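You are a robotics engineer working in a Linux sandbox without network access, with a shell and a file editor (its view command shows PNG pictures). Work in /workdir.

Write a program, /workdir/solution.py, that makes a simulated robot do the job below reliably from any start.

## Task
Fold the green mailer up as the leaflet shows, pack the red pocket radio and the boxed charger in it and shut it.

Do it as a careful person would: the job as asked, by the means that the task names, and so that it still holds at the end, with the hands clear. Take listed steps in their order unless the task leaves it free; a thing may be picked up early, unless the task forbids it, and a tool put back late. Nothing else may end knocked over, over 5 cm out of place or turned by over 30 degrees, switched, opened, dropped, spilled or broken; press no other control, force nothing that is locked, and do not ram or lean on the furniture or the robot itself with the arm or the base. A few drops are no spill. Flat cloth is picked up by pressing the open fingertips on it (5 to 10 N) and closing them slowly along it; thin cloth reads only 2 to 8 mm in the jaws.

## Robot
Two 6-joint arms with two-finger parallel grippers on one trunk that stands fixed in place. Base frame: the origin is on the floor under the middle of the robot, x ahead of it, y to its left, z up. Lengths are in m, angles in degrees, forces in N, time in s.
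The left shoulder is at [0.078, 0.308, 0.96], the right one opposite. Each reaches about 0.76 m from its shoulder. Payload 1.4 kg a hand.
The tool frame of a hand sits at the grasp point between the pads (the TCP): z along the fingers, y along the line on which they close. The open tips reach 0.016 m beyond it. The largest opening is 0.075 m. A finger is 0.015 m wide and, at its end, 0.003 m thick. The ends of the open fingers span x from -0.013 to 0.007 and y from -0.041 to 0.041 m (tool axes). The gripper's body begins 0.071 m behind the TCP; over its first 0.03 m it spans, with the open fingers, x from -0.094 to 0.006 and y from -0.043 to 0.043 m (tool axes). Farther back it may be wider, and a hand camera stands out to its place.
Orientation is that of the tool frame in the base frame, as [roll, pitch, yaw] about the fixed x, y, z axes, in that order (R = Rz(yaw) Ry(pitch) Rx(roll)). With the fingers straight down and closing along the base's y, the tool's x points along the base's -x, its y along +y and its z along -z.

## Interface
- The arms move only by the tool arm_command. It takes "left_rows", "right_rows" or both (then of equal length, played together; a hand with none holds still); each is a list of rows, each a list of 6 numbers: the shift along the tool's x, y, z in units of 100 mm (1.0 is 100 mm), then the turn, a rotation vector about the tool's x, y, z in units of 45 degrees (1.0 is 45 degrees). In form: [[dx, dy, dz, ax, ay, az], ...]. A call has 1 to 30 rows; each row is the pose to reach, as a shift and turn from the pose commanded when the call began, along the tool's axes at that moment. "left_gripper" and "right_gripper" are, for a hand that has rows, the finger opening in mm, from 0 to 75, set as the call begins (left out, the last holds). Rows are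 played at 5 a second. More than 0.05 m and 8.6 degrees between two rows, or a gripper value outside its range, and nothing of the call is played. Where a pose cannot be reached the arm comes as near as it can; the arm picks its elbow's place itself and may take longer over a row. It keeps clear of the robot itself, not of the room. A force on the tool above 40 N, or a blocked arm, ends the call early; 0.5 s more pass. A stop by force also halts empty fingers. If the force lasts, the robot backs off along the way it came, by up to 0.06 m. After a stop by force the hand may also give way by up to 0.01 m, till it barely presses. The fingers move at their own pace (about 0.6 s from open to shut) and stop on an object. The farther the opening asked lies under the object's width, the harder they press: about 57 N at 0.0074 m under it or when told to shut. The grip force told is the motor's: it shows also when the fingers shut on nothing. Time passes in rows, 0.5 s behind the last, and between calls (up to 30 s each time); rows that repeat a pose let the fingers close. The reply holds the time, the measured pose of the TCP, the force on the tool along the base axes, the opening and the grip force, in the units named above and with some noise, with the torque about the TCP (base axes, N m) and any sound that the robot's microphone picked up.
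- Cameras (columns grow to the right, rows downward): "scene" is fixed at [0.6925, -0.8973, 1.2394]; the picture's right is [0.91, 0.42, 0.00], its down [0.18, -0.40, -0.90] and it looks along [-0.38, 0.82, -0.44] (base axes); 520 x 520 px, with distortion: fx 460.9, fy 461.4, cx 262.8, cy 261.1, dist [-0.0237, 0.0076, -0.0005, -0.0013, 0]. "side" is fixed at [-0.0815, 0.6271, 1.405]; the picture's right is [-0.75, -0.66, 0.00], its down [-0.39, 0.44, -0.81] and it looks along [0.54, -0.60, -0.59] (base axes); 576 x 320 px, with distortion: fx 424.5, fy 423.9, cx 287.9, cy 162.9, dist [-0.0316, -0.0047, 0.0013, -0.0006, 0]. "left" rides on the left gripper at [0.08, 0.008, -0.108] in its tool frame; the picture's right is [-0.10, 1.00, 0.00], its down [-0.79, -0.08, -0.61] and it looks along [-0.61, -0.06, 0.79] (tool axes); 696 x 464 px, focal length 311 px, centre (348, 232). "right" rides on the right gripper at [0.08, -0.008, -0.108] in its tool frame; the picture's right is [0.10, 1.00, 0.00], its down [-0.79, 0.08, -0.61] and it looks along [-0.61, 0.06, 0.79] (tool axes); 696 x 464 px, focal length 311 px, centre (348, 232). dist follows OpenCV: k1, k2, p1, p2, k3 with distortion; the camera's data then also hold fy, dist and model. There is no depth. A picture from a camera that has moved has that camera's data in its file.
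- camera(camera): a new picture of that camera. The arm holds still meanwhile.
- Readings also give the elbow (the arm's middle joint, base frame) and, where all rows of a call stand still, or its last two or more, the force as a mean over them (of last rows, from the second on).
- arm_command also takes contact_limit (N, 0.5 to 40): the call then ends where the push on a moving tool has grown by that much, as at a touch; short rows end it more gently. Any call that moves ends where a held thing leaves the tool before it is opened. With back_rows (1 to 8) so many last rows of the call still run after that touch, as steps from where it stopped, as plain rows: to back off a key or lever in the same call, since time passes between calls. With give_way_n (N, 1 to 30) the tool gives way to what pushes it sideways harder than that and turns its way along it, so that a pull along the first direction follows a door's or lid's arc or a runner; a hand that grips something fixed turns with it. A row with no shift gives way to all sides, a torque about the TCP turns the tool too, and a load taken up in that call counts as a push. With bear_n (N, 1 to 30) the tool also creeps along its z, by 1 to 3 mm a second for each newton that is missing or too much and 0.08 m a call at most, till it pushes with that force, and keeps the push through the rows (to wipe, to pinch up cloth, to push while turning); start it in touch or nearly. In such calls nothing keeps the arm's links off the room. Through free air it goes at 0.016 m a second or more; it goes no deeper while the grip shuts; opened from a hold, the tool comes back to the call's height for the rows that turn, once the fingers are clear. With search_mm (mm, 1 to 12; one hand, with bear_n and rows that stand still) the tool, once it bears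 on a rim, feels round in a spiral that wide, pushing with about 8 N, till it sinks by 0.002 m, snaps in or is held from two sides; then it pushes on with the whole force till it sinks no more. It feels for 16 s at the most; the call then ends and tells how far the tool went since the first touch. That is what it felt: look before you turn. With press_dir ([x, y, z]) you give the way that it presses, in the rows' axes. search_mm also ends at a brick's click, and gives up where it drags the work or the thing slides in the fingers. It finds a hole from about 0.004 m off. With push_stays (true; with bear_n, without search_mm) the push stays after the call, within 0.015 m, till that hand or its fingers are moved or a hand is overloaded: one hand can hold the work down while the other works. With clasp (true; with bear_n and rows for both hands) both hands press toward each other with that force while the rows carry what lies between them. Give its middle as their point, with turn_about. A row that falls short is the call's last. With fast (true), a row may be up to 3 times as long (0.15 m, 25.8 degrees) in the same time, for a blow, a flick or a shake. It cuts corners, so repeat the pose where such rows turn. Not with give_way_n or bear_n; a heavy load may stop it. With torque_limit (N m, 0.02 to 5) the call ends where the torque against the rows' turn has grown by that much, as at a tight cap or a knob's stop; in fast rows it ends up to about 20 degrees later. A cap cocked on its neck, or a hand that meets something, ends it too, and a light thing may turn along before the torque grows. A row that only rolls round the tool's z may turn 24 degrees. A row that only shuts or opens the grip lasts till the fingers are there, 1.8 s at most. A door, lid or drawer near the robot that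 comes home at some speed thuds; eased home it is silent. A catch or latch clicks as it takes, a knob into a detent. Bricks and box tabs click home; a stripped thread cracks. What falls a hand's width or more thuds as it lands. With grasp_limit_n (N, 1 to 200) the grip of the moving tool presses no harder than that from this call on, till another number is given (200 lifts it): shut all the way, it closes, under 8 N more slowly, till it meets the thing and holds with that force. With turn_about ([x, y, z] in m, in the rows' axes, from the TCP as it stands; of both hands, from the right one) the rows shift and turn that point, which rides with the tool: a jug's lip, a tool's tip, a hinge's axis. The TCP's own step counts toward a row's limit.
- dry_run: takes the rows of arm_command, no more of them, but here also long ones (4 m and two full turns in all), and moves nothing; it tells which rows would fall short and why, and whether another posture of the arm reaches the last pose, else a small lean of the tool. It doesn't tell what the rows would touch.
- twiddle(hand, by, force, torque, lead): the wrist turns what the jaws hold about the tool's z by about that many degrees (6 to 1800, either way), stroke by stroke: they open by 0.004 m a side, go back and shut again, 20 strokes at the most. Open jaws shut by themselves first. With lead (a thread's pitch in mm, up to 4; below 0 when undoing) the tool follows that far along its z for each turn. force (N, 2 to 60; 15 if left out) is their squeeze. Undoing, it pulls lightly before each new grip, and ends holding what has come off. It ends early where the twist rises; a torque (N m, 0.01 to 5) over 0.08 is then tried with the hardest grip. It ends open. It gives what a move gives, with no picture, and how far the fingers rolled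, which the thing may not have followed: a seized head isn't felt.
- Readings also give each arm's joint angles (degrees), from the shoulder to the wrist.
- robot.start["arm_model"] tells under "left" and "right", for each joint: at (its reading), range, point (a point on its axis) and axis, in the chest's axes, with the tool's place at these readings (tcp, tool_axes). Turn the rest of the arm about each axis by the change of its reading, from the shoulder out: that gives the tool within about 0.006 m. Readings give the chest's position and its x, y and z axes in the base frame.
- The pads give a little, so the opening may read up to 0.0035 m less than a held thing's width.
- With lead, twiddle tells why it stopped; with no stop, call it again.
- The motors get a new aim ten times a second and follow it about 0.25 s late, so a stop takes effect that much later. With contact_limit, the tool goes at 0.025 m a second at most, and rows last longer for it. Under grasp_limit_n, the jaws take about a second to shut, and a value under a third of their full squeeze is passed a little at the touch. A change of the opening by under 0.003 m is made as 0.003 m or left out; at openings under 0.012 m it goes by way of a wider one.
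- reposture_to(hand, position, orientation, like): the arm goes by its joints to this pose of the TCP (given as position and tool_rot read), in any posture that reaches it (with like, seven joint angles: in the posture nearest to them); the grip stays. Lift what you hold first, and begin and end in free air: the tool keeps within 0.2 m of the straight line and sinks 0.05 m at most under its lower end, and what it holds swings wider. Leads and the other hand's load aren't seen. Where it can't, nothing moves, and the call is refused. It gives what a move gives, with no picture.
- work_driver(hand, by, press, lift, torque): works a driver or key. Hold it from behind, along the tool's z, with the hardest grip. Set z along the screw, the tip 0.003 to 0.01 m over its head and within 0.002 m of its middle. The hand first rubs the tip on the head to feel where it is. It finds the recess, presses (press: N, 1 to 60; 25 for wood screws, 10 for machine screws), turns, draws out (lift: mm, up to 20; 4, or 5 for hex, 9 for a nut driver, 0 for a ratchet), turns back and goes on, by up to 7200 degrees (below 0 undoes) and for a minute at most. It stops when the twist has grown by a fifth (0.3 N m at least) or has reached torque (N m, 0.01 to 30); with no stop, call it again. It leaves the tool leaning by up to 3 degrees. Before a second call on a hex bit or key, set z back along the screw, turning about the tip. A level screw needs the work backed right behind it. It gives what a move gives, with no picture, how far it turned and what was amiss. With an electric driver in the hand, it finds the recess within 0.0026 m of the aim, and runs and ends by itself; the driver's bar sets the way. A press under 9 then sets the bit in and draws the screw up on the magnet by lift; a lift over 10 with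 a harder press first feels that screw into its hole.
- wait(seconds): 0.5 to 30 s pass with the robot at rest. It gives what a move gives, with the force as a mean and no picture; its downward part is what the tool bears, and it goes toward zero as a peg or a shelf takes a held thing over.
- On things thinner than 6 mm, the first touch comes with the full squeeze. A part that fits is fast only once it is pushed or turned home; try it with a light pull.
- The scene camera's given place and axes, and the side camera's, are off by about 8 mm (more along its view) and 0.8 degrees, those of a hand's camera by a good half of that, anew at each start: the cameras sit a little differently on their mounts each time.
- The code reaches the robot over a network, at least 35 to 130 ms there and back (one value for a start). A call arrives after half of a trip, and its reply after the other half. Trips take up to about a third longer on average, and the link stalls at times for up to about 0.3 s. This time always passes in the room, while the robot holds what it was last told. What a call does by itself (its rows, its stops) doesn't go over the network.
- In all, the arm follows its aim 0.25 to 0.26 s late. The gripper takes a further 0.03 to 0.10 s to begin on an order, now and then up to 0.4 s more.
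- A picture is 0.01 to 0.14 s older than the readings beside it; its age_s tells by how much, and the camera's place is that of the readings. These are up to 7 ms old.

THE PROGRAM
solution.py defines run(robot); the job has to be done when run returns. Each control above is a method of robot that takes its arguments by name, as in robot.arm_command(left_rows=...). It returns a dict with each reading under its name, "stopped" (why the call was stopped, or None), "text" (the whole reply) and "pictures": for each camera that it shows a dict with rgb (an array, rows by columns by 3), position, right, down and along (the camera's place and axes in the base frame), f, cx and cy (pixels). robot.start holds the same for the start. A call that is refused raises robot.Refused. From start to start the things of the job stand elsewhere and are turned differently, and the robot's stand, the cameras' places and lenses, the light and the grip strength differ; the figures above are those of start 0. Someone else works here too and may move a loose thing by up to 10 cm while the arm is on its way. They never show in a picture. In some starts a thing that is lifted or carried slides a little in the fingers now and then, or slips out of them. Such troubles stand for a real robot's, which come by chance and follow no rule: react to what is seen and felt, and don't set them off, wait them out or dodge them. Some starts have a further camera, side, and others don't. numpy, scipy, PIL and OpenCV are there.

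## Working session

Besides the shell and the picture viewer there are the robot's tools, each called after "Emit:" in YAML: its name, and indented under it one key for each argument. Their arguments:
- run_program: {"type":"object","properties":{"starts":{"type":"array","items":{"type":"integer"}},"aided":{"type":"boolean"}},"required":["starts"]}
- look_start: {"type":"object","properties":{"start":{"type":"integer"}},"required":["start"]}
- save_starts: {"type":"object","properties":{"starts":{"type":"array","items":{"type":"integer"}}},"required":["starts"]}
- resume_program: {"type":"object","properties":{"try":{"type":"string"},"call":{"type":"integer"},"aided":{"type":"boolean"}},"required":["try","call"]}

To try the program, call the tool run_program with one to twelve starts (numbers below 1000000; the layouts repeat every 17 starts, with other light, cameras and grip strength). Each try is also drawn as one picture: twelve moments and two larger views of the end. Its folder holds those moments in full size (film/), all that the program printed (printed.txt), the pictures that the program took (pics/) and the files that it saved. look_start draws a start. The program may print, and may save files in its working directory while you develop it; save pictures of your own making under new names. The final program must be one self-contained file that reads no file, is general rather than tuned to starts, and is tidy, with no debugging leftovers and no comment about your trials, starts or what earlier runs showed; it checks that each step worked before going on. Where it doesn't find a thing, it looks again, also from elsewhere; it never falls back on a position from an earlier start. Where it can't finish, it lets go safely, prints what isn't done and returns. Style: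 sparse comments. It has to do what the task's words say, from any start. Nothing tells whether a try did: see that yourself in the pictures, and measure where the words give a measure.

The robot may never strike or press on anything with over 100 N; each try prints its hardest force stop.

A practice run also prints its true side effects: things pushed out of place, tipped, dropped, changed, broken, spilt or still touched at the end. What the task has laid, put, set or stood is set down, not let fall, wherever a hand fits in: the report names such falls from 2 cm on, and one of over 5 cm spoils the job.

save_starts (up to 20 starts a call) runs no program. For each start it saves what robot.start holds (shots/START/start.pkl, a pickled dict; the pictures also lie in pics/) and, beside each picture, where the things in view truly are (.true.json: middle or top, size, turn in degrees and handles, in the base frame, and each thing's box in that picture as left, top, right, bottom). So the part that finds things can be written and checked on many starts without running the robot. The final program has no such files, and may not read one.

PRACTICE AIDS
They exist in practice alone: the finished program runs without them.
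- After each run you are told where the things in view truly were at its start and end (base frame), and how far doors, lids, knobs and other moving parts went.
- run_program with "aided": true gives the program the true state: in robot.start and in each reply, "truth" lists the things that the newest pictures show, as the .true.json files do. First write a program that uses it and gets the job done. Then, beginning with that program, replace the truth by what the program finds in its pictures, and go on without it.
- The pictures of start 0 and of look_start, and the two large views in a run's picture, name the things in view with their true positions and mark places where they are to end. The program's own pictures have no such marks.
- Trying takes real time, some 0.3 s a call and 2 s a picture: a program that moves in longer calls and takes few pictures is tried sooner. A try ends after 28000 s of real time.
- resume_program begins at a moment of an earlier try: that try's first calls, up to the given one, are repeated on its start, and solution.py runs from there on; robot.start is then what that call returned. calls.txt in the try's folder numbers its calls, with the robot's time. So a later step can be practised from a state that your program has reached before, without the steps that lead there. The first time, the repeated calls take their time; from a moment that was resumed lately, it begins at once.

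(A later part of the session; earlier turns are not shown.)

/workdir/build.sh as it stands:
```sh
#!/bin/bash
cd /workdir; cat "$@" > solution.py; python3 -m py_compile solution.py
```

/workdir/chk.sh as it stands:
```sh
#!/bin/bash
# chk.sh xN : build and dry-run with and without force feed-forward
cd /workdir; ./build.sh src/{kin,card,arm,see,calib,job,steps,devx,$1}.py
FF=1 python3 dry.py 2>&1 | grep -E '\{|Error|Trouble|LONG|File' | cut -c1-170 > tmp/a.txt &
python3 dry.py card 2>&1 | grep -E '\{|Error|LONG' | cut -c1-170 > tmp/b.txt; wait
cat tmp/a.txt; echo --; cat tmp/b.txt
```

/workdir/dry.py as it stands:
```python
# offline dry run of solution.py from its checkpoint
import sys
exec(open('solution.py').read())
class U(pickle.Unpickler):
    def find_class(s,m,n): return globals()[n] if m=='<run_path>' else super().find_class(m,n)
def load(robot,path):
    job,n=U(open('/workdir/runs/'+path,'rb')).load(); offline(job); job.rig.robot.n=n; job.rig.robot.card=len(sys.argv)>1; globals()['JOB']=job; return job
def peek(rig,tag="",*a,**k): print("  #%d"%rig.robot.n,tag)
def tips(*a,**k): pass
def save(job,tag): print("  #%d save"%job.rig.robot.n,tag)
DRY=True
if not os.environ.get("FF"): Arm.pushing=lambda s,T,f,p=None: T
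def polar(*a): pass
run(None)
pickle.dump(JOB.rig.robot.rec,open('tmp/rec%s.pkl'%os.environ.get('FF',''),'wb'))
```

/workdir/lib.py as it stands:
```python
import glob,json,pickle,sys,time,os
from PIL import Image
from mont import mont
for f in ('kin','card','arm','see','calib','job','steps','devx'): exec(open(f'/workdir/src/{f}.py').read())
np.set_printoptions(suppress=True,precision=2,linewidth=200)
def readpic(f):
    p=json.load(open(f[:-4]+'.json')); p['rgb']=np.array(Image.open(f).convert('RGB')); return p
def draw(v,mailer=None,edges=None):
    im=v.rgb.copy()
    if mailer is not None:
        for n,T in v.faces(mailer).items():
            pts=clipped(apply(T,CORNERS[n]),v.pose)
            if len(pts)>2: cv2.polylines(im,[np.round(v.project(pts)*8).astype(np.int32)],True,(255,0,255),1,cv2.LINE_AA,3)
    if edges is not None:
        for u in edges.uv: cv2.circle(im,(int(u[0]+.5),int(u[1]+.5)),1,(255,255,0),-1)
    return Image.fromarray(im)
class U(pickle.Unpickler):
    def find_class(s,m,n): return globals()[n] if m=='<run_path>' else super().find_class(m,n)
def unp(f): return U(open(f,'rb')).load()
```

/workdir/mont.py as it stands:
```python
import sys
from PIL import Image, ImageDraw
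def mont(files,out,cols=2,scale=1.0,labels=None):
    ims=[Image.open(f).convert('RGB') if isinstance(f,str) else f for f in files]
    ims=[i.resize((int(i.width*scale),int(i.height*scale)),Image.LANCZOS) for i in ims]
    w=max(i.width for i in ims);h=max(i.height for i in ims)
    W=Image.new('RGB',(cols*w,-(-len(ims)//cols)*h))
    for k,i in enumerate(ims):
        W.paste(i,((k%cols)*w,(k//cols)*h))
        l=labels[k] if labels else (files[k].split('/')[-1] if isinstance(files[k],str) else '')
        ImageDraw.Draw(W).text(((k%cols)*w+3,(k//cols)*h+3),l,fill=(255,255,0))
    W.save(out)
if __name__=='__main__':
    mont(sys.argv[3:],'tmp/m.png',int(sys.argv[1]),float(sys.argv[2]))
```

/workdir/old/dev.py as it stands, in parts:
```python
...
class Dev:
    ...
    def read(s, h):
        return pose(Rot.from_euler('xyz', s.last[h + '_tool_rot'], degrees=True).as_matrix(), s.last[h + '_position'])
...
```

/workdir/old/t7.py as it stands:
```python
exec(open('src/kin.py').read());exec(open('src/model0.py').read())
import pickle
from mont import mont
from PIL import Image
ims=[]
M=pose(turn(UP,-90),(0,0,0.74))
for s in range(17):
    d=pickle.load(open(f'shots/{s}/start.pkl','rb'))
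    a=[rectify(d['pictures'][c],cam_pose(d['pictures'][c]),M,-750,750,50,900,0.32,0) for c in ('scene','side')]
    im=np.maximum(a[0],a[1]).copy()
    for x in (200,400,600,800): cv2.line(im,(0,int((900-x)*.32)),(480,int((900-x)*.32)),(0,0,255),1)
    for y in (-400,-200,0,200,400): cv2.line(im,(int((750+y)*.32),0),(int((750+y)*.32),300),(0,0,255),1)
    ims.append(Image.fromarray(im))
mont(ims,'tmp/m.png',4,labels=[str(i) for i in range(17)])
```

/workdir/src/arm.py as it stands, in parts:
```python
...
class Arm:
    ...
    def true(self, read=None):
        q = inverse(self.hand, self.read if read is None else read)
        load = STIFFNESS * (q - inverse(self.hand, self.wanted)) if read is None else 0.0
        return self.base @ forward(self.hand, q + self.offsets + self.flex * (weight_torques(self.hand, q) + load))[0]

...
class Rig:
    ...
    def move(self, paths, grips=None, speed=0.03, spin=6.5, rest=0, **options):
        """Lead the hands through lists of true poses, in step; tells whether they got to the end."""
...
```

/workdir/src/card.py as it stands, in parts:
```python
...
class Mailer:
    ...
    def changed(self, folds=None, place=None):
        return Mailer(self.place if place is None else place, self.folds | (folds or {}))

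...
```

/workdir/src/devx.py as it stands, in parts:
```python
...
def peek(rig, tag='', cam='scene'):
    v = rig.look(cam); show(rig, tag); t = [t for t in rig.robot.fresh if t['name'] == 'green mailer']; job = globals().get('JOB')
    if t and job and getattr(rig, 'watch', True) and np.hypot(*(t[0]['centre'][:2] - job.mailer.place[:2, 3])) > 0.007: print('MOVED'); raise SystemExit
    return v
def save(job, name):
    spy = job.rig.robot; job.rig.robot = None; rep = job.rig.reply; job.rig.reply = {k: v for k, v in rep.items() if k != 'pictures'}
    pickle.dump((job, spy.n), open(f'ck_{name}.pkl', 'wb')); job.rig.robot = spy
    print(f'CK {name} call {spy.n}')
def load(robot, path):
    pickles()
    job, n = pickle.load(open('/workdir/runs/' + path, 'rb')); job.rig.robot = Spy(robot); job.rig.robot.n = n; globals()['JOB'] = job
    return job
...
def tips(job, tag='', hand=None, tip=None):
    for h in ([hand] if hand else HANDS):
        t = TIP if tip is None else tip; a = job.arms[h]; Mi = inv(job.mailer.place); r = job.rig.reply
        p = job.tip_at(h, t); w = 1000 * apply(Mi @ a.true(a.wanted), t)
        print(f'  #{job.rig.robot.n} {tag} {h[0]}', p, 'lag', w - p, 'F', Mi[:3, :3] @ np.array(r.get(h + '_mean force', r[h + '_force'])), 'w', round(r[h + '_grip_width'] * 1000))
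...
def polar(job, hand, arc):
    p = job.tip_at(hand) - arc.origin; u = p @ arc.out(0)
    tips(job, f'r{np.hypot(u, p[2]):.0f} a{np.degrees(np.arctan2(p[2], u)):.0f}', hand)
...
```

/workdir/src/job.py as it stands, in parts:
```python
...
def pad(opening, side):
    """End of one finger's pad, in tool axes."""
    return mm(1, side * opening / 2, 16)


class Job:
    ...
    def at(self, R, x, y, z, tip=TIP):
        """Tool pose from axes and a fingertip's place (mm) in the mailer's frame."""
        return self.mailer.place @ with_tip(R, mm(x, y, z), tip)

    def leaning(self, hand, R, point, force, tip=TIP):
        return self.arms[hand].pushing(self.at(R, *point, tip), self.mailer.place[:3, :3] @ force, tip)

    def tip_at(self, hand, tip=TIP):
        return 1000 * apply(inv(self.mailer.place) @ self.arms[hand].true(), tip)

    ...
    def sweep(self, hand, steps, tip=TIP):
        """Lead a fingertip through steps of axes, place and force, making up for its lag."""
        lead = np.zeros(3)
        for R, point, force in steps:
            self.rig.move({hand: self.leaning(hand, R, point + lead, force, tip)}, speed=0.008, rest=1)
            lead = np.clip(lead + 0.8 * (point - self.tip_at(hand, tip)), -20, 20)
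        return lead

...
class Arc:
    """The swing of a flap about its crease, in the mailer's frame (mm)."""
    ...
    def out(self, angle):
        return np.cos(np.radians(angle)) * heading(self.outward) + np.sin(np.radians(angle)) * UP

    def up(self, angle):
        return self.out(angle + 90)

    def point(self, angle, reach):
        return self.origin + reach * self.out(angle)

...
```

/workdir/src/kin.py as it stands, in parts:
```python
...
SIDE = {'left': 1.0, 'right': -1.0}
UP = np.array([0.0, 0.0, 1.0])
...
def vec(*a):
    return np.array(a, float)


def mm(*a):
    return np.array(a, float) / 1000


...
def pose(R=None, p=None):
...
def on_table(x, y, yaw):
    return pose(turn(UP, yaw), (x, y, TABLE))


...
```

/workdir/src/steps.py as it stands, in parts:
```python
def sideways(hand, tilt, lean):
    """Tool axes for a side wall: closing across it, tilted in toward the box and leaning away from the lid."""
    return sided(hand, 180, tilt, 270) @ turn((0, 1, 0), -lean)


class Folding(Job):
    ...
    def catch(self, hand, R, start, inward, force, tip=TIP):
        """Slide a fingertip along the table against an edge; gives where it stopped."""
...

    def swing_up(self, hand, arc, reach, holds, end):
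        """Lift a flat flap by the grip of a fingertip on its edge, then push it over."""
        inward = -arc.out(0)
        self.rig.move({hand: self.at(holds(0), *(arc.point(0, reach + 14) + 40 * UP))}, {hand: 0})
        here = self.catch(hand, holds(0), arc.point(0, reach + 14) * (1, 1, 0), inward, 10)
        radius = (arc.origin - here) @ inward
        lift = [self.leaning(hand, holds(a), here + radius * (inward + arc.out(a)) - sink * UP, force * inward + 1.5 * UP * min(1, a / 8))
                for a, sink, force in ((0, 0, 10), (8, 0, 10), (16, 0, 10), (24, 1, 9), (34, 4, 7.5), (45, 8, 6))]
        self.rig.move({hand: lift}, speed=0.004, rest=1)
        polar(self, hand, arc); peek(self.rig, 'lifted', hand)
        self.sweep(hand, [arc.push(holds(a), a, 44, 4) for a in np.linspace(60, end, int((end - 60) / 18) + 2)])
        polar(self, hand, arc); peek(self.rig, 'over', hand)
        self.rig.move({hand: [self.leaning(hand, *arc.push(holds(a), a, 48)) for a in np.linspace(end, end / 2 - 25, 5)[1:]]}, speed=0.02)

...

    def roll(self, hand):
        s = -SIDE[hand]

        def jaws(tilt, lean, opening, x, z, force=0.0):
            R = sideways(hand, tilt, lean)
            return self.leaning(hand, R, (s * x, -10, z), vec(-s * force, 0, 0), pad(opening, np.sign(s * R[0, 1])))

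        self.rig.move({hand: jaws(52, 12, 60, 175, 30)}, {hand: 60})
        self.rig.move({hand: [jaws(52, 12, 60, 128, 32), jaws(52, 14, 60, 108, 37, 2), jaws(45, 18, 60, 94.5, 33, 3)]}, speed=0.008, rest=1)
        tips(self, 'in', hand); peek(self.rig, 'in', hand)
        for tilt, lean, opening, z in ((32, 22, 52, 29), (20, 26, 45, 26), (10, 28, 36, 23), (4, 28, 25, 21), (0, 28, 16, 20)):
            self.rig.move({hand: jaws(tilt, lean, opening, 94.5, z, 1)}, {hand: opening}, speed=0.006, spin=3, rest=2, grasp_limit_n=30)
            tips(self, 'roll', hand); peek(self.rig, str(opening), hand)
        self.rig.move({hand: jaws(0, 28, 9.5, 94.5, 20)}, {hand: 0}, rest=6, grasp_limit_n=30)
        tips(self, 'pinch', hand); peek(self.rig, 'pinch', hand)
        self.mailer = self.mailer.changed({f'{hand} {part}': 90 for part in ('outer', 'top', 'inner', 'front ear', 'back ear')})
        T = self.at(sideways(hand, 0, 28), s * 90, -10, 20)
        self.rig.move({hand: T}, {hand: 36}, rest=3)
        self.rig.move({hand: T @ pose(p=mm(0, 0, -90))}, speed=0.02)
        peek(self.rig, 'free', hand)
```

View /workdir/start0/pics/000_scene.png

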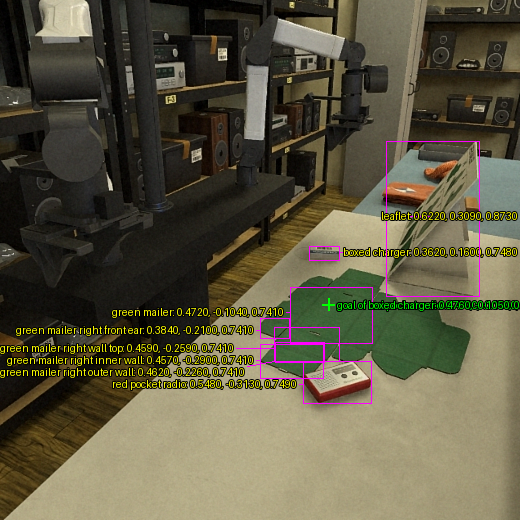

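```bash
cd /workdir && python3 mont.py 3 0.7 runs/037_start13/pics/{281,297,300,306,310,316}_right.png && python3 - <<'E'
import json
t=json.load(open('/workdir/shots/13/pics/000_scene.true.json')) if __import__('os').path.exists('/workdir/shots/13/pics/000_scene.true.json') else None
import glob; print(glob.glob('/workdir/shots/13/*')+glob.glob('/workdir/shots/13/pics/*'))
print(json.dumps(t)[:3500])
E
```

```text
['/workdir/shots/13/start.pkl', '/workdir/shots/13/pics', '/workdir/shots/13/pics/000_scene.png', '/workdir/shots/13/pics/000_left.json', '/workdir/shots/13/pics/000_left.png', '/workdir/shots/13/pics/000_side.true.json', '/workdir/shots/13/pics/000_scene.json', '/workdir/shots/13/pics/000_scene.true.json', '/workdir/shots/13/pics/000_right.true.json', '/workdir/shots/13/pics/000_right.png', '/workdir/shots/13/pics/000_left.true.json', '/workdir/shots/13/pics/000_side.json', '/workdir/shots/13/pics/000_right.json', '/workdir/shots/13/pics/000_side.png']
{"time_s": 0.0, "things": [{"name": "green mailer", "centre": [0.395, -0.043, 0.741], "size": [0.186, 0.103, 0.003], "yaw": 150.0, "tilt": 0, "foot_top_z": [0.74, 0.743], "box": [162, 241, 265, 274]}, {"name": "red pocket radio", "centre": [0.375, -0.462, 0.749], "size": [0.098, 0.056, 0.018], "yaw": -123.0, "tilt": 0, "foot_top_z": [0.74, 0.758], "box": [169, 175, 200, 195]}, {"name": "green mailer inside", "top": [0.393, -0.046, 0.743], "size": [0.142, 0.076], "yaw": 150.0}, {"name": "boxed charger", "centre": [0.438, 0.331, 0.748], "size": [0.075, 0.048, 0.017], "yaw": -108.0, "tilt": 0, "foot_top_z": [0.74, 0.757], "box": [230, 353, 266, 397]}, {"name": "green mailer right front ear", "centre": [0.338, 0.082, 0.741], "handles": [[0.321, 0.088, 0.741]], "moves": "turns", "axis": [0.51, 0.86, 0.0], "pivot":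 [0.359, 0.073, 0.741], "now": -0.0, "shut_open": [90.0, 0.0], "box": [246, 274, 276, 291]}, {"name": "green mailer right wall top", "centre": [0.261, 0.035, 0.741], "moves": "turns", "axis": [0.51, 0.86, 0.0], "pivot": [0.264, 0.034, 0.741], "now": -0.0, "shut_open": [90.0, 0.0], "box": [285, 253, 296, 278]}, {"name": "green mailer right outer wall", "centre": [0.289, 0.019, 0.741], "moves": "turns", "axis": [0.51, 0.86, 0.0], "pivot": [0.315, 0.004, 0.741], "now": -0.0, "shut_open": [90.0, 0.0], "box": [254, 250, 293, 278]}, {"name": "green mailer right inner wall", "centre": [0.234, 0.051, 0.741], "handles": [[0.216, 0.062, 0.741]], "moves": "turns", "axis": [0.51, 0.86, 0.0], "pivot": [0.259, 0.037, 0.741], "now": -0.0, "shut_open": [90.0, 0.0], "box": [287, 254, 323, 280]}, {"name": "green mailer front wall", "centre": [0.436, 0.026, 0.741], "moves": "turns", "axis": [0.86, -0.51, 0.0], "pivot": [0.421, 0.002, 0.741], "now": 0.0, "shut_open": [90.0, 0.0], "box": [152, 264, 253, 290]}, {"name": "green mailer right back ear", "centre": [0.258, -0.054, 0.741], "handles": [[0.245, -0.042, 0.741]], "moves": "turns", "axis": [0.51, 0.86, 0.0], "pivot": [0.276, -0.067, 0.741], "now": 0.0, "shut_open": [90.0, 0.0], "box": [264, 238, 289, 251]}, {"name": "green mailer lid", "centre": [0.314, -0.18, 0.741], "moves": "turns", "axis": [-0.86, 0.51, 0.0], "pivot": [0.34, -0.137, 0.741], "now": -0.0, "shut_open": [90.0, 0.0], "box": [194, 213, 275, 237]}, {"name": "green mailer back wall", "centre": [0.354, -0.112, 0.741], "moves": "turns", "axis": [-0.86, 0.51, 0.0], "pivot": [0.369, -0.087, 0.741], "now": -0.0, "shut_open": [90.0, 0.0], "box": [182, 230, 269, 250]}, {"name": "green mailer right lid wing", "centre": [0.225, -0.129, 0.741], "handles": [[0.203, -0.127, 0.741]], "moves":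 "turns", "axis": [0.51, 0.86, 0.0], "pivot": [0.244, -0.138, 0.741], "now": 0.0, "shut_open": [90.0, 0.0], "box": [266, 220, 293, 238]}, {"name": "green mailer tuck flap", "centre": [0.276, -0.245, 0.741], "handles": [[0.267, -0.26, 0.741]], "moves": "turns", "axis": [-0.86, 0.51, 0.0], "pivot": [0.289, -0.223, 0.741], "now": -0.0, "shut_open": [90.0, 0.0], "box": [210, 206, 275, 219]}, {"name": "green mailer left lid wing", "centre": [0.403, -0.233, 0.741], "handles": [[0.415, -0.252, 0.741]], "moves": "turns", "axis": [-0.51, -0.86, 0.0], "pivot": [0.386, -0.22, 0.741], "now": 0.0, "shut_open": [90.0, 0.0], "box": [180, 214, 205, 231]}, {"name": "green mailer left back ear", "centre": [0.452, -0.168, 0.741], "handles": [[0.469, -0.173, 0.741]], "moves": "turns", "axis": [-0.51, -0.86, 0.0], "pivot": [0.431, -0.158, 0.741], "now": 0.0, "shut_open": [90.0, 0.0
```

View /workdir/tmp/m.png

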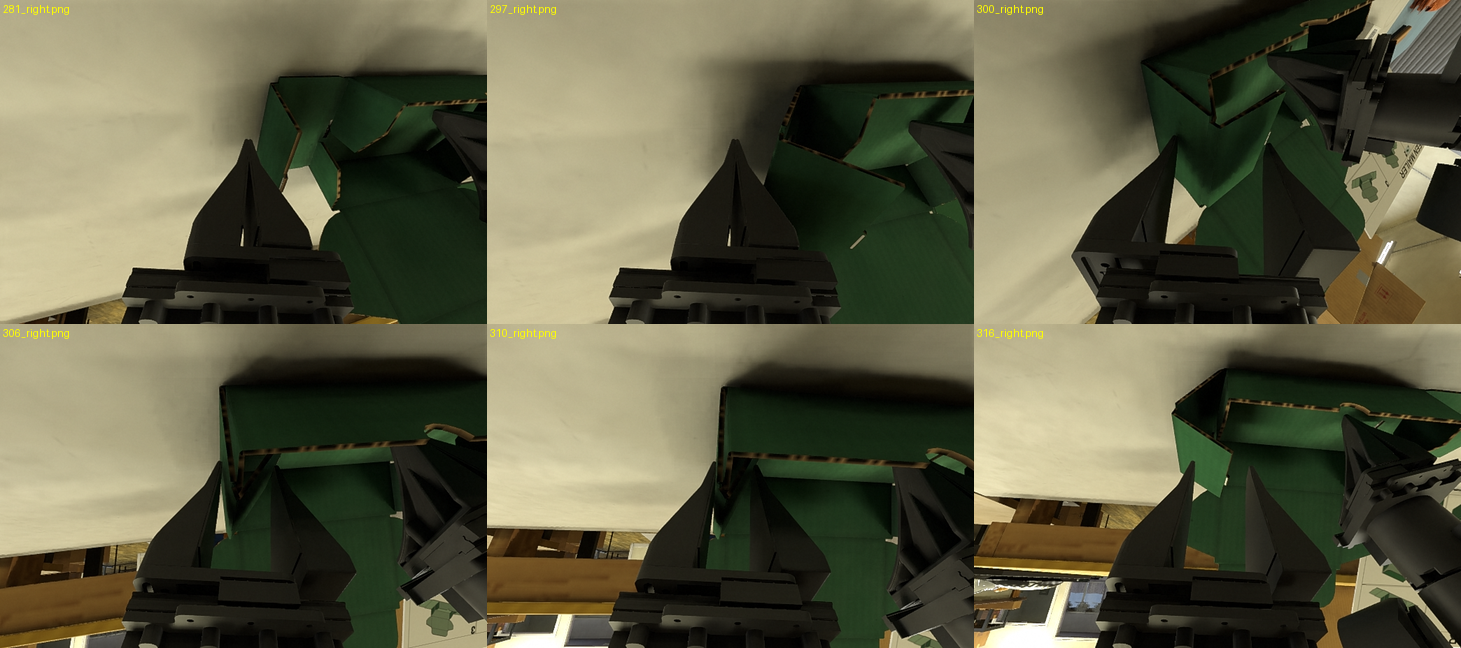

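```bash
cd /workdir
python3 - <<'E'
s=open('src/steps.py').read()
a=s.index('    def swing_up'); b=s.index('    def roll')
new='''    def lift_edge(self, hand, arc, reach, R):
        """Bend a flat flap up a little by the grip of a fingertip on its edge."""
        inward, start = -arc.out(0), arc.point(0, reach + 14) * (1, 1, 0)
        self.rig.move({hand: self.at(R, *(start + 40 * UP))}, {hand: 0})
        here = self.catch(hand, R, start, inward, 10)
        radius = (arc.origin - here) @ inward
        lift = [self.leaning(hand, R, here + radius * (inward + arc.out(a)) - sink * UP, force * inward + 1.5 * UP * min(1, a / 8))
                for a, sink, force in ((0, 0, 10), (8, 0, 10), (16, 0, 10), (24, 0, 9), (34, 1, 7.5), (48, 3, 6))]
        self.rig.move({hand: lift}, speed=0.004, rest=1)
        polar(self, hand, arc); peek(self.rig, 'lifted', hand)
        self.rig.move({hand: self.at(R, *(start + 45 * UP))})

    def side(self, hand):
        s, outward = -SIDE[hand], 90 + 90 * SIDE[hand]
        self.lift_edge(hand, Arc(s * 154.5, -22, outward), 59.5, sideways(hand, 14, 3))
        peek(self.rig, 'free', hand); save(self, hand + '1')
        self.crease_top(hand)
        peek(self.rig, 'free', hand); save(self, hand + '2')
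        self.roll(hand)

    def crease_top(self, hand):
        """Clamp the inner wall and the strip beside it, and fold the outer wall's top crease over the fingertips."""
        s = -SIDE[hand]
        arc = Arc(s * 93.2, -30, 90 + 90 * SIDE[hand])
        R = sideways(hand, 58, 4)
        lower = pad(40, -np.sign(R[2, 1]))
        self.rig.move({hand: [self.at(R, s * 232, -30, z, lower) for z in (40, 4)]}, {hand: 40})
        self.rig.move({hand: [self.at(R, s * x, -30, z, lower) for x, z in ((185, 4), (160, 12))]}, speed=0.012)
        self.sweep(hand, [(R, arc.point(a, 59) - 1.5 * arc.up(a), 2 * arc.up(a)) for a in (22, 30)], lower)
        tips(self, 'under', hand, lower); peek(self.rig, 'under', hand)
        for opening in (24, 10):
            self.rig.move({hand: self.leaning(hand, R, arc.point(30, 59) - 1.5 * arc.up(30), 2 * arc.up(30), pad(opening, np.sign(lower[1])))},
                          {hand: opening}, speed=0.004)
        self.sweep(hand, [(R, arc.point(31, 59), 1.5 * arc.up(31))] * 2)
        self.rig.move({}, {hand: 0}, rest=5, grasp_limit_n=30)
        polar(self, hand, arc); peek(self.rig, 'clamped', hand)

        def held(outer, wall, force):
            R = sideways(hand, 90 - wall, np.interp(wall, (32, 120), (4, 14)))
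            return self.leaning(hand, R, arc.point(outer, 58) + 2.5 * arc.out((outer + wall) / 2 + 45), force * arc.up(outer))

        for path in (((28, 50, -1), (24, 70, -2.5)), ((20, 100, -2.5), (17, 128, -2.5)), ((45, 128, 2), (72, 128, 3)), ((58, 114, 1), (42, 98, 0))):
            self.rig.move({hand: [held(*p) for p in path]}, speed=0.008, spin=5, rest=1)
            polar(self, hand, arc); peek(self.rig, str(path[-1]), hand)
        self.mailer = self.mailer.changed({f'{hand} outer': 36, f'{hand} top': 55, f'{hand} inner': 5})
        self.rig.move({}, {hand: 30}, rest=2)
        self.rig.move({hand: held(42, 98, 0) @ pose(p=mm(0, 0, -80))})

'''
s=s[:a]+new+s[b:]
s=s.replace('''        self.rig.move({hand: jaws(52, 12, 60, 175, 30)}, {hand: 60})
        self.rig.move({hand: [jaws(52, 12, 60, 128, 32), jaws(52, 14, 60, 108, 37, 2), jaws(45, 18, 60, 94.5, 33, 3)]}, speed=0.008, rest=1)
''','''        self.rig.move({hand: [jaws(30, 12, 60, 210, 90), jaws(55, 10, 60, 195, 22)]}, {hand: 60})
        self.rig.move({hand: [jaws(55, 10, 60, 140, 22), jaws(55, 12, 60, 122, 32, 1)]}, speed=0.008, rest=1)
        tips(self, 'in', hand); peek(self.rig, 'in', hand)
        self.rig.move({hand: [jaws(52, 14, 60, 108, 37, 2), jaws(45, 18, 60, 94.5, 33, 3)]}, speed=0.008, rest=1)
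''')
open('src/steps.py','w').write(s)
E
cat > src/x8.py <<'E'
def run(robot):
    job = load(robot, '037_start13/ck_ears.pkl'); rig = job.rig; job.__class__ = Folding
    job.side('right')
E
./chk.sh x8
```

```text
  #235 {'where': (13, [-79.0, -86.0, -180.0], [-52.0, 36.0, -191.0]), 'hands': 11}
  #236 {'where': (5, [-109.0, -60.0, -179.0], [-72.0, 71.0, -164.0]), 'hands': 2}
  #237 {'where': (0, [-117.0, -53.0, -192.0], [-72.0, 71.0, -162.0]), 'hands': 8}
--
  #235 {'r:right front ear': 0, 'r:front': 3, 'where': (12, [-89.0, -77.0, -166.0], [-62.0, 55.0, -179.0]), 'hands': 10}
  #236 {'r:right front ear': 3, 'where': (8, [-86.0, -80.0, -192.0], [-45.0, 41.0, -149.0]), 'hands': 1}
  #237 {'where': (0, [-96.0, -71.0, -198.0], [-59.0, 57.0, -162.0]), 'hands': 8}
  #241 {'r:right inner': -1, 'r:right top': 0, 'r:right outer': 2}
  #242 {'r:right top': -1, 'r:right inner': -1}
  #243 {'r:right inner': -1}
  #244 {'r:right inner': -1}
  #245 {'r:right front ear': 1, 'r:right inner': -1}
  #246 {'r:right front ear': -1, 'r:right inner': 1}
  #247 {'r:right front ear': -1}
  #248 {'r:right front ear': 0, 'r:right inner': 4}
```

```bash
cd /workdir && python3 - <<'E'
s=open('src/steps.py').read()
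s=s.replace("(((28, 50, -1), (24, 70, -2.5)), ((20, 100, -2.5), (17, 128, -2.5)), ((45, 128, 2), (72, 128, 3)), ((58, 114, 1), (42, 98, 0)))",
"(((28, 50, -1), (22, 70, -2.5)), ((14, 96, -2.5), (8, 118, -2.5)), ((40, 118, 2), (68, 116, 3)), ((56, 108, 1), (42, 98, 0)))")
open('src/steps.py','w').write(s)
E
./chk.sh x8 | head -5; cat opt.py t7.py
```

```text
--
  #241 {'r:right inner': -1, 'r:right top': 0, 'r:right outer': 2}
  #242 {'r:right top': -1, 'r:right inner': -1}
  #243 {'r:right inner': -1}
  #244 {'r:right inner': -1}
from lib import *
from scipy.spatial import cKDTree
from scipy.optimize import differential_evolution
def card_cloud(m, skip=(), step=3):
    P=[]
    for n,T in m.frames().items():
        if n in skip: continue
        c=(CORNERS[n][:,:2]*1000).astype(np.float32); lo,hi=c.min(0),c.max(0)
        g=[(x,y,0) for x in np.linspace(lo[0],hi[0],int((hi[0]-lo[0])/step)+2) for y in np.linspace(lo[1],hi[1],int((hi[1]-lo[1])/step)+2) if cv2.pointPolygonTest(c,(float(x),float(y)),False)>=0]
        P.append(apply(T,np.array(g)/1000))
    return np.vstack(P)
def swept(hand,n0,n1,every=2):
    P=[]
    for f in ('tmp/rec.pkl','tmp/rec1.pkl'):
        r=[e for e in U2(open(f,'rb')).load() if e[1]==hand and n0<=e[0]<=n1]
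        P+=[body(hand,e[2],e[3]) for e in r[::every]]
    P=np.vstack(P); return np.unique(np.round(P/0.004),axis=0)*0.004
class U2(pickle.Unpickler):
    def find_class(s,m,n): return globals()[n] if m in('<run_path>','__main__') else super().find_class(m,n)
def beam(P):
    m=(P[:,2]>.83)&(P[:,2]<.94); return (P[m,0].min()-.13)*1000 if m.any() else 99
from opt import *
job=unp('runs/032_start13/ck_B.pkl')[0]; a=job.arms['right']; M=job.mailer.place
F={'front':85,'back':85,**{f'{h} {w} ear':90 for h in HANDS for w in('front','back')}}
card=cKDTree(np.vstack([card_cloud(Mailer(M,F|{'right outer':90,'right top':90,'right inner':90}),('base',)),card_cloud(Mailer(M,{'front':81,'back':83}),('base',))]))
L=cKDTree(swept('left',183,246))
def parts(x):
    R=slanted(*x[2:]); T=job.at(R,x[0],x[1],2.7)
    if margin('right',T)<0: return dict(j=-50)
    C=a.reading_for(job.leaning('right',R,(x[0],x[1],2.7),-20*UP)); B,Bc,Br=body('right',T,0),body('right',C,0),body('right',a.reading_for(T),0)
    return dict(card=card.query(B)[0].min()*1000+4,hands=min(L.query(Bc)[0].min(),L.query(Br)[0].min())*1000-12,table=(B[120:,2].min()-TABLE)*1000-3,beam=beam(Bc)-40,j=margin('right',C))
r=differential_evolution(lambda x:-min(parts(x).values()),[(20,75),(-30,35),(60,180),(0,55),(220,380)],maxiter=35,popsize=10,seed=1,polish=False)
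print(r.x.round(),{k:round(v) for k,v in parts(r.x).items()})
print({k:round(v) for k,v in parts((55,0,105,30,280)).items()})
```

Emit:
resume_program:
  try: "037_start13"
  call: 215
  aided: true

```text
start 13: the program ran to its end; ended at 446 s after 54 calls; force stops 0; side effects: order box right inner is still touched; picture: runs/038_start13/film.png
truly, at the start (base frame, m): green mailer middle [0.395, -0.043, 0.741], turned 150.0 degrees; red pocket radio middle [0.375, -0.462, 0.749], turned -123.0 degrees; green mailer inside top [0.393, -0.046, 0.743], turned 150.0 degrees; boxed charger middle [0.438, 0.331, 0.748], turned -108.0 degrees; green mailer right front ear middle [0.338, 0.082, 0.741], turned to -0.0 degrees (shut 90.0, open 0.0); green mailer right wall top middle [0.261, 0.035, 0.741], turned to -0.0 degrees (shut 90.0, open 0.0); green mailer right outer wall middle [0.289, 0.019, 0.741], turned to -0.0 degrees (shut 90.0, open 0.0); green mailer right inner wall middle [0.234, 0.051, 0.741], turned to -0.0 degrees (shut 90.0, open 0.0); green mailer front wall middle [0.436, 0.026, 0.741], turned to 0.0 degrees (shut 90.0, open 0.0); green mailer right back ear middle [0.258, -0.054, 0.741], turned to 0.0 degrees (shut 90.0, open 0.0); green mailer lid middle [0.314, -0.18, 0.741], turned to -0.0 degrees (shut 90.0, open 0.0); green mailer back wall middle [0.354, -0.112, 0.741], turned to -0.0 degrees (shut 90.0, open 0.0); green mailer right lid wing middle [0.225, -0.129, 0.741], turned to 0.0 degrees (shut 90.0, open 0.0); green mailer tuck flap middle [0.276, -0.245, 0.741], turned to -0.0 degrees (shut 90.0, open 0.0); green mailer left lid wing middle [0.403, -0.233, 0.741], turned to 0.0 degrees (shut 90.0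, open 0.0); green mailer left back ear middle [0.452, -0.168, 0.741], turned to 0.0 degrees (shut 90.0, open 0.0)
truly, at the end (base frame, m): green mailer middle [0.378, -0.026, 0.741], turned -97.0 degrees; red pocket radio middle [0.375, -0.462, 0.749], turned -123.0 degrees; green mailer inside top [0.382, -0.027, 0.743], turned -97.0 degrees; boxed charger middle [0.438, 0.331, 0.748], turned -108.0 degrees; green mailer right wall top middle [0.363, -0.145, 0.797], turned to 23.1 degrees (shut 90.0, open 0.0); green mailer right inner wall middle [0.363, -0.146, 0.828], turned to 3.9 degrees (shut 90.0, open 0.0); green mailer right front ear middle [0.333, -0.113, 0.772], turned to 86.1 degrees (shut 90.0, open 0.0); green mailer right outer wall middle [0.364, -0.132, 0.768], turned to 62.9 degrees (shut 90.0, open 0.0); green mailer front wall middle [0.322, -0.019, 0.77], turned to 80.6 degrees (shut 90.0, open 0.0); green mailer left front ear middle [0.356, 0.069, 0.772], turned to 85.6 degrees (shut 90.0, open 0.0); green mailer right back ear middle [0.401, -0.123, 0.773], turned to 81.5 degrees (shut 90.0, open 0.0); green mailer left back ear middle [0.425, 0.062, 0.773], turned to 81.1 degrees (shut 90.0, open 0.0); green mailer back wall middle [0.435, -0.034, 0.77], turned to 78.4 degrees (shut 90.0, open 0.0); green mailer left outer wall middle [0.394, 0.095, 0.742], turned to 0.0 degrees (shut 90.0, open 0.0); green mailer right lid wing middle [0.438, -0.138, 0.847], turned to 0.1 degrees (shut 90.0, open 0.0); green mailer left wall top middle [0.398, 0.127, 0.742], turned to 0.0 degrees (shut 90.0, open 0.0)
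truly, parts that move: green mailer right front ear turns from 90 (shut) to 0 (open) degrees: -0 at the start, -9.9 to 166.5 on the way, 86.1 at the end; green mailer right wall top turns from 90 (shut) to 0 (open) degrees: -0 at the start, -0 to 91.3 on the way, 23.1 at the end; green mailer right outer wall turns from 90 (shut) to 0 (open) degrees: -0 at the start, -0 to 91.6 on the way, 62.9 at the end; green mailer right inner wall turns from 90 (shut) to 0 (open) degrees: -0 at the start, -2 to 17.5 on the way, 3.9 at the end; green mailer front wall turns from 90 (shut) to 0 (open) degrees: 0 at the start, 0 to 92.7 on the way, 80.6 at the end; green mailer right back ear turns from 90 (shut) to 0 (open) degrees: 0 at the start, -8.4 to 155.6 on the way, 81.5 at the end; green mailer lid turns from 90 (shut) to 0 (open) degrees: -0 at the start, -1.3 to -0 on the way, -1.2 at the end; green mailer back wall turns from 90 (shut) to 0 (open) degrees: -0 at the start, -0 to 89.5 on the way, 78.4 at the end
239 (22, 70, -2.5) M[0.38, -0.033, 0.741] y-92.0 t0 rwt=44 riw=3 row=23 lfe=86 fw=81 rfe=86 lbe=81 bw=83 rbe=80
  #240 r58 a16 r [148.6 -32.5  17.2] lag [  1.9  -0.6 -10.1] F [0.6 1.2 5.1] w 3
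  #241 (8, 118, -2.5) M[0.38, -0.034, 0.741] y-92.0 t0 rwt=91 riw=15 row=12 rfe=86 lfe=86 fw=81 lbe=81 rbe=80 bw=83 li=-1
  #242 r58 a47 r [133.  -38.1  43.8] lag [-33.9  13.2  14.7] F [ 5.2  2.4 -5.3] w 2
  #243 (68, 116, 3) M[0.378, -0.033, 0.741] y-93.0 t0 rwt=70 riw=5 rfe=86 row=43 lfe=86 fw=81 lbe=81 rbe=80 bw=83
  #244 r60 a43 r [137.4 -33.9  42.2] lag [-2.1  3.8  0.2] F [-0.9 -0.2 -0.9] w 2
  #245 (42, 98, 0) M[0.379, -0.033, 0.741] y-92.0 t0 rwt=56 riw=3 rfe=86 lfe=86 row=40 fw=81 lbe=81 rbe=80 bw=81
  #248 free M[0.379, -0.033, 0.741] y-92.0 t0 lfe=86 fw=81 lbe=81 bw=81 riw=4 rfe=86 rwt=48 row=26 li=-1
CK right2 call 248
  #250 in r [106.3 -10.6  53.9] lag [-3.7 -0.6  4. ] F [ 1.   0.5 -1.4] w 60
  #251 in M[0.379, -0.034, 0.741] y-92.0 t0 riw=5 rwt=45 row=44 rfe=86 lfe=86 rbe=80 fw=81 lbe=81 bw=81
  #252 in r [74.8 -8.4 59.1] lag [-9.8 -3.6  0.6] F [3.8 1.1 1.5] w 60
  #253 in M[0.379, -0.033, 0.741] y-92.0 t0 rwt=2 riw=-1 row=88 rfe=89 lfe=86 rbe=89 fw=81 lbe=81 bw=79
  #254 roll r [77.  -8.6 42.9] lag [-8.2 -1.4  2. ] F [ 1.9  1.5 -0.8] w 51
  #255 52 M[0.379, -0.033, 0.741] y-92.0 t0 rwt=11 row=81 rfe=87 riw=1 rbe=87 lfe=86 fw=81 lbe=81 bw=79
  #256 roll r [76.9 -4.5 38.1] lag [-8.1 -4.8 -2.2] F [ 1.8 -0.5  0.2] w 46
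  #257 45 M[0.379, -0.034, 0.741] y-92.0 t0 rwt=23 row=82 rfe=88 riw=4 rbe=87 lfe=86 fw=81 lbe=81 bw=79
  #258 roll r [79.3 -3.6 37.1] lag [-7.8 -5.1 -8.9] F [4.8 1.3 9.5] w 39
  #259 36 M[0.379, -0.034, 0.742] y-92.0 t1 rwt=33 row=83 rfe=88 riw=1 rbe=88 lfe=86 fw=81 lbe=81 bw=79
  #260 roll r [75.8 -1.5 38.6] lag [  0.7  -7.  -14.8] F [ 4.   0.6 11.7] w 36
  #261 25 M[0.379, -0.034, 0.742] y-93.0 t0 rwt=26 row=92 rfe=98 riw=-2 rbe=97 lfe=86 fw=81 lbe=81 bw=79
  #262 roll r [76.3 -1.4 37.9] lag [  4.6  -7.  -16.1] F [ 2.6  1.9 10.6] w 36
  #263 16 M[0.379, -0.034, 0.742] y-93.0 t0 rwt=30 row=92 rfe=99 riw=-2 rbe=97 lfe=86 fw=81 lbe=81 bw=79
  #264 pinch r [78.3 -0.4 38.9] lag [ 11.4  -9.6 -18.9] F [ 0.7  2.2 10.8] w 36
  #265 pinch M[0.379, -0.034, 0.742] y-93.0 t0 rwt=30 row=91 rfe=94 riw=-2 rbe=93 lfe=86 fw=81 lbe=81 bw=79
  #267 STOP stopped in row 3 (right hand): the held thing left the tool; the commanded pose is now the measured 
  #269 ABORT M[0.378, -0.026, 0.741] y-97.0 t0 rwt=23 riw=4 rfe=86 row=63 fw=81 lfe=86 rbe=82 lbe=81 bw=78
```

```bash
cd /workdir && python3 - <<'E'
s=open('src/steps.py').read()
a=s.index('    def roll')
s=s[:a]+'''    def roll(self, hand):
        """With one finger behind the outer wall, roll the inner wall over the ears with the other and pinch it home."""
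        s, lead = -SIDE[hand], np.zeros(3)

        def jaws(tilt, lean, opening, x, z, force=0.0):
            R = sideways(hand, tilt, lean)
            tip = pad(opening, np.sign(s * R[0, 1]))
            return vec(s * x, -10, z), tip, self.leaning(hand, R, vec(s * x, -10, z) + lead, vec(-s * force, 0, 0), tip)

        self.rig.move({hand: [jaws(30, 10, 48, 235, 90)[2], jaws(55, 10, 48, 215, 24)[2]]}, {hand: 48})
        for step in ((55, 10, 48, 165, 24, 1), (54, 10, 48, 134, 26, 2), (43, 14, 48, 110, 30, 3), (28, 18, 48, 94.5, 25, 3),
                     (20, 22, 38, 94.5, 23, 2), (12, 24, 28, 94.5, 22, 1), (4, 26, 18, 94.5, 21, 0)):
            point, tip, aim = jaws(*step)
            self.rig.move({hand: aim}, {hand: step[2]}, speed=0.008, spin=4, rest=2, grasp_limit_n=30)
            lead = np.clip(lead + 0.7 * (point - self.tip_at(hand, tip)), -10, 10)
            tips(self, 'roll', hand, tip); peek(self.rig, str(step), hand)
        self.rig.move({hand: jaws(0, 26, 9.5, 94.5, 20)[2]}, {hand: 0}, rest=6, grasp_limit_n=30)
        tips(self, 'pinch', hand); peek(self.rig, 'pinch', hand); save(self, hand + '3')
        self.mailer = self.mailer.changed({f'{hand} {part}': 90 for part in ('outer', 'top', 'inner', 'front ear', 'back ear')})
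        T = self.at(sideways(hand, 0, 26), s * 90, -10, 20)
        self.rig.move({}, {hand: 40}, rest=3)
        self.rig.move({hand: [T, T @ pose(p=mm(0, 0, -90))]}, speed=0.02)
        peek(self.rig, 'free', hand)
'''
open('src/steps.py','w').write(s)
E
cat > src/x8.py <<'E'
def run(robot):
    job = load(robot, '038_start13/ck_right2.pkl'); rig = job.rig; job.__class__ = Folding
    job.mailer = job.mailer.changed({'right outer': 26, 'right top': 48}, on_table(0.379, -0.033, -92))
    job.roll('right')
E
./chk.sh x8; grep -n "" runs/038_start13/printed.txt | head -22 | cut -c1-180
```

```text
--
  #250 {'r:right inner': -1}
  #251 {'r:right inner': -1, 'r:right top': 4}
  #252 {'r:right top': 0, 'r:right inner': -1}
  #253 {'r:right inner': -1}
  #255 {'r:right front ear': 2}
  #256 {'r:right front ear': -1}
  #257 {'r:right front ear': 1}
1:  #222 catch r [215.6 -26.7   1.4] lag [-35.7  -4.3   4.8] F [9.1 3.4 0.5] w 0
2:  #223 r61 a51 r [192.7 -26.9  48.9] lag [-20.3   1.6   2.6] F [3.6 0.3 0.1] w 0
3:  #224 lifted M[0.381, -0.033, 0.741] y-91.0 t0 riw=18 lfe=86 fw=81 lbe=81 rwt=34 bw=83 rfe=86 rbe=80 li=-1
4:  #226 free M[0.381, -0.033, 0.741] y-91.0 t0 lfe=86 fw=81 lbe=81 riw=3 bw=83 rwt=12 li=-1 rfe=86
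5:CK right1 call 226
6:  #230 under r [143.5 -30.1  29.2] lag [-6.7  0.8  6.1] F [ 3.   1.3 -1.1] w 40
7:  #231 under M[0.381, -0.033, 0.741] y-91.0 t0 riw=5 rwt=14 lfe=86 row=29 rfe=86 fw=81 lbe=81 bw=83 rbe=80
8:  #236 r59 a30 r [144.3 -29.8  30.6] lag [-3.3 -0.3  5.1] F [-0.8 -0.6  0.1] w 2
9:  #237 clamped M[0.381, -0.033, 0.741] y-91.0 t0 rwt=4 riw=-1 lfe=86 row=29 fw=81 rfe=86 lbe=81 bw=83 rbe=80 li=-1
10:  #238 r58 a24 r [146.1 -32.2  24.9] lag [ 7.  -2.2 -4.8] F [-0.5  2.1  0.6] w 3
11:  #239 (22, 70, -2.5) M[0.38, -0.033, 0.741] y-92.0 t0 rwt=44 riw=3 row=23 lfe=86 fw=81 rfe=86 lbe=81 bw=83 rbe=80
12:  #240 r58 a16 r [148.6 -32.5  17.2] lag [  1.9  -0.6 -10.1] F [0.6 1.2 5.1] w 3
13:  #241 (8, 118, -2.5) M[0.38, -0.034, 0.741] y-92.0 t0 rwt=91 riw=15 row=12 rfe=86 lfe=86 fw=81 lbe=81 rbe=80 bw=83 li=-1
14:  #242 r58 a47 r [133.  -38.1  43.8] lag [-33.9  13.2  14.7] F [ 5.2  2.4 -5.3] w 2
15:  #243 (68, 116, 3) M[0.378, -0.033, 0.741] y-93.0 t0 rwt=70 riw=5 rfe=86 row=43 lfe=86 fw=81 lbe=81 rbe=80 bw=83
16:  #244 r60 a43 r [137.4 -33.9  42.2] lag [-2.1  3.8  0.2] F [-0.9 -0.2 -0.9] w 2
17:  #245 (42, 98, 0) M[0.379, -0.033, 0.741] y-92.0 t0 rwt=56 riw=3 rfe=86 lfe=86 row=40 fw=81 lbe=81 rbe=80 bw=81
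18:  #248 free M[0.379, -0.033, 0.741] y-92.0 t0 lfe=86 fw=81 lbe=81 bw=81 riw=4 rfe=86 rwt=48 row=26 li=-1
19:CK right2 call 248
20:  #250 in r [106.3 -10.6  53.9] lag [-3.7 -0.6  4. ] F [ 1.   0.5 -1.4] w 60
21:  #251 in M[0.379, -0.034, 0.741] y-92.0 t0 riw=5 rwt=45 row=44 rfe=86 lfe=86 rbe=80 fw=81 lbe=81 bw=81
22:  #252 in r [74.8 -8.4 59.1] lag [-9.8 -3.6  0.6] F [3.8 1.1 1.5] w 60
```

Emit:
resume_program:
  try: "038_start13"
  call: 248
  aided: true

```text
start 13: the program ran to its end; ended at 445 s after 20 calls; force stops 0; side effects: order box is still touched; picture: runs/039_start13/film.png
truly, at the start (base frame, m): green mailer middle [0.395, -0.043, 0.741], turned 150.0 degrees; red pocket radio middle [0.375, -0.462, 0.749], turned -123.0 degrees; green mailer inside top [0.393, -0.046, 0.743], turned 150.0 degrees; boxed charger middle [0.438, 0.331, 0.748], turned -108.0 degrees; green mailer right front ear middle [0.338, 0.082, 0.741], turned to -0.0 degrees (shut 90.0, open 0.0); green mailer right wall top middle [0.261, 0.035, 0.741], turned to -0.0 degrees (shut 90.0, open 0.0); green mailer right outer wall middle [0.289, 0.019, 0.741], turned to -0.0 degrees (shut 90.0, open 0.0); green mailer right inner wall middle [0.234, 0.051, 0.741], turned to -0.0 degrees (shut 90.0, open 0.0); green mailer front wall middle [0.436, 0.026, 0.741], turned to 0.0 degrees (shut 90.0, open 0.0); green mailer right back ear middle [0.258, -0.054, 0.741], turned to 0.0 degrees (shut 90.0, open 0.0); green mailer lid middle [0.314, -0.18, 0.741], turned to -0.0 degrees (shut 90.0, open 0.0); green mailer back wall middle [0.354, -0.112, 0.741], turned to -0.0 degrees (shut 90.0, open 0.0); green mailer right lid wing middle [0.225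, -0.129, 0.741], turned to 0.0 degrees (shut 90.0, open 0.0); green mailer tuck flap middle [0.276, -0.245, 0.741], turned to -0.0 degrees (shut 90.0, open 0.0); green mailer left lid wing middle [0.403, -0.233, 0.741], turned to 0.0 degrees (shut 90.0, open 0.0); green mailer left back ear middle [0.452, -0.168, 0.741], turned to 0.0 degrees (shut 90.0, open 0.0)
truly, at the end (base frame, m): green mailer middle [0.379, -0.034, 0.741], turned -92.0 degrees; red pocket radio middle [0.375, -0.462, 0.749], turned -123.0 degrees; green mailer inside top [0.383, -0.034, 0.743], turned -92.0 degrees; boxed charger middle [0.438, 0.331, 0.748], turned -108.0 degrees; green mailer left front ear middle [0.35, 0.059, 0.772], turned to 85.6 degrees (shut 90.0, open 0.0); green mailer front wall middle [0.324, -0.031, 0.77], turned to 81.5 degrees (shut 90.0, open 0.0); green mailer left back ear middle [0.417, 0.058, 0.772], turned to 81.2 degrees (shut 90.0, open 0.0); green mailer right wall top middle [0.376, -0.124, 0.801], turned to 69.6 degrees (shut 90.0, open 0.0); green mailer left outer wall middle [0.384, 0.089, 0.742], turned to 0.0 degrees (shut 90.0, open 0.0); green mailer back wall middle [0.435, -0.036, 0.77], turned to 81.0 degrees (shut 90.0, open 0.0); green mailer right front ear middle [0.343, -0.122, 0.772], turned to 89.4 degrees (shut 90.0, open 0.0); green mailer right inner wall middle [0.376, -0.12, 0.774], turned to 108.8 degrees (shut 90.0, open 0.0); green mailer right outer wall middle [0.376, -0.127, 0.771], turned to 89.8 degrees (shut 90.0, open 0.0); green mailer left wall top middle [0.385, 0.121, 0.742], turned to 0.0 degrees (shut 90.0, open 0.0); green mailer right back ear middle [0.409, -0.125, 0.772], turned to 89.5 degrees (shut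 90.0, open 0.0); green mailer right lid wing middle [0.445, -0.139, 0.848], turned to 0.1 degrees (shut 90.0, open 0.0)
truly, parts that move: green mailer right front ear turns from 90 (shut) to 0 (open) degrees: -0 at the start, -0 to 93.1 on the way, 89.4 at the end; green mailer right wall top turns from 90 (shut) to 0 (open) degrees: -0 at the start, -0 to 91.3 on the way, 69.6 at the end; green mailer right outer wall turns from 90 (shut) to 0 (open) degrees: -0 at the start, -0 to 90.3 on the way, 89.8 at the end; green mailer right inner wall turns from 90 (shut) to 0 (open) degrees: -0 at the start, -1.1 to 108.9 on the way, 108.8 at the end; green mailer front wall turns from 90 (shut) to 0 (open) degrees: 0 at the start, 0 to 81.5 on the way, 81.5 at the end; green mailer right back ear turns from 90 (shut) to 0 (open) degrees: 0 at the start, 0 to 95.3 on the way, 89.5 at the end; green mailer lid turns from 90 (shut) to 0 (open) degrees: -0 at the start, -1.3 to -0 on the way, -1.2 at the end; green mailer back wall turns from 90 (shut) to 0 (open) degrees: -0 at the start, -0 to 83.2 on the way, 81 at the end
  #250 roll r [163.9 -11.7  24.5] lag [-1.3  0.6  0.7] F [ 1.7  1.  -1. ] w 48
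  #251 (55, 10, 48, 165, 24, 1) M[0.379, -0.034, 0.741] y-92.0 t0 rwt=53 riw=5 lfe=86 fw=81 row=39 lbe=81 rfe=86 bw=81 rbe=80
  #252 roll r [131.7 -10.1  30.1] lag [-1.6 -0.6 -2. ] F [ 2.4  2.4 -0.8] w 48
  #253 (54, 10, 48, 134, 26, 2) M[0.379, -0.034, 0.741] y-92.0 t0 rwt=71 row=62 riw=6 lfe=86 rfe=86 fw=81 rbe=82 lbe=81 bw=80
  #254 roll r [104.2  -9.7  33.3] lag [-0.4 -0.2 -1.9] F [ 1.6  0.8 -0.2] w 48
  #255 (43, 14, 48, 110, 30, 3) M[0.379, -0.034, 0.741] y-92.0 t0 rwt=73 row=89 rfe=89 riw=7 lfe=86 rbe=92 fw=81 lbe=81 bw=79
  #256 roll r [93.2 -4.8 30.8] lag [-4.3 -2.3 -5.7] F [ 3.2 -1.7  3.2] w 48
  #257 (28, 18, 48, 94.5, 25, 3) M[0.379, -0.034, 0.741] y-92.0 t0 rwt=78 riw=27 row=90 rfe=92 rbe=95 lfe=86 fw=81 lbe=81 bw=80
  #258 roll r [93.4 -3.1 26.5] lag [-0.7 -7.3 -9.1] F [1.5 0.6 3.6] w 37
  #259 (20, 22, 38, 94.5, 23, 2) M[0.379, -0.034, 0.741] y-92.0 t0 rwt=78 row=90 riw=56 rfe=93 rbe=95 lfe=86 fw=82 lbe=81 bw=80
  #260 roll r [93.  -2.5 25.7] lag [  4.5 -13.4 -11.8] F [ 2.4 -1.1  3.9] w 28
  #261 (12, 24, 28, 94.5, 22, 1) M[0.379, -0.034, 0.741] y-92.0 t0 riw=74 row=90 rwt=77 rfe=91 rbe=92 lfe=86 fw=82 lbe=81 bw=80
  #262 roll r [93.7 -2.7 22.4] lag [  9.9 -17.3 -11.5] F [ 1.  -0.6  2.9] w 17
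  #263 (4, 26, 18, 94.5, 21, 0) M[0.379, -0.034, 0.741] y-92.0 t0 riw=92 row=89 rfe=89 rwt=77 rbe=89 lfe=86 fw=82 lbe=81 bw=81
  #264 pinch r [86.5 -2.9 23.8] lag [ 12.9 -17.1 -13.8] F [ 1.5 -0.6  4.6] w 12
  #265 pinch M[0.379, -0.034, 0.741] y-92.0 t0 riw=105 row=90 rfe=89 rwt=70 rbe=90 lfe=86 fw=82 lbe=81 bw=81
CK right3 call 265
  #268 free M[0.379, -0.034, 0.741] y-92.0 t0 lfe=86 fw=82 lbe=81 rwt=70 bw=81 rfe=89 riw=109 row=90 rbe=90
```

```bash
cd /workdir && tail -12 runs/039_start13/calls.txt | cut -c1-300; ls runs/039_start13/pics | grep png | tr '\n' ' '; f=$(ls runs/039_start13/pics/*.png | tail -1); python3 - <<E
from PIL import Image
a=Image.open('$f'); b=Image.open('runs/039_start13/film.png'); print(b.size)
E
```

```text
257 434.1 s camera
258 435.8 s arm_command
259 435.8 s camera
260 437.4 s arm_command
261 437.5 s camera
262 439.1 s arm_command
263 439.2 s camera
264 441.2 s arm_command
265 441.3 s camera
266 442.9 s arm_command
267 444.7 s arm_command
268 444.8 s camera
299_right.png 302_right.png 304_right.png 306_right.png 308_right.png 310_right.png 312_right.png 314_right.png 316_right.png 319_right.png (1280, 1000)
```

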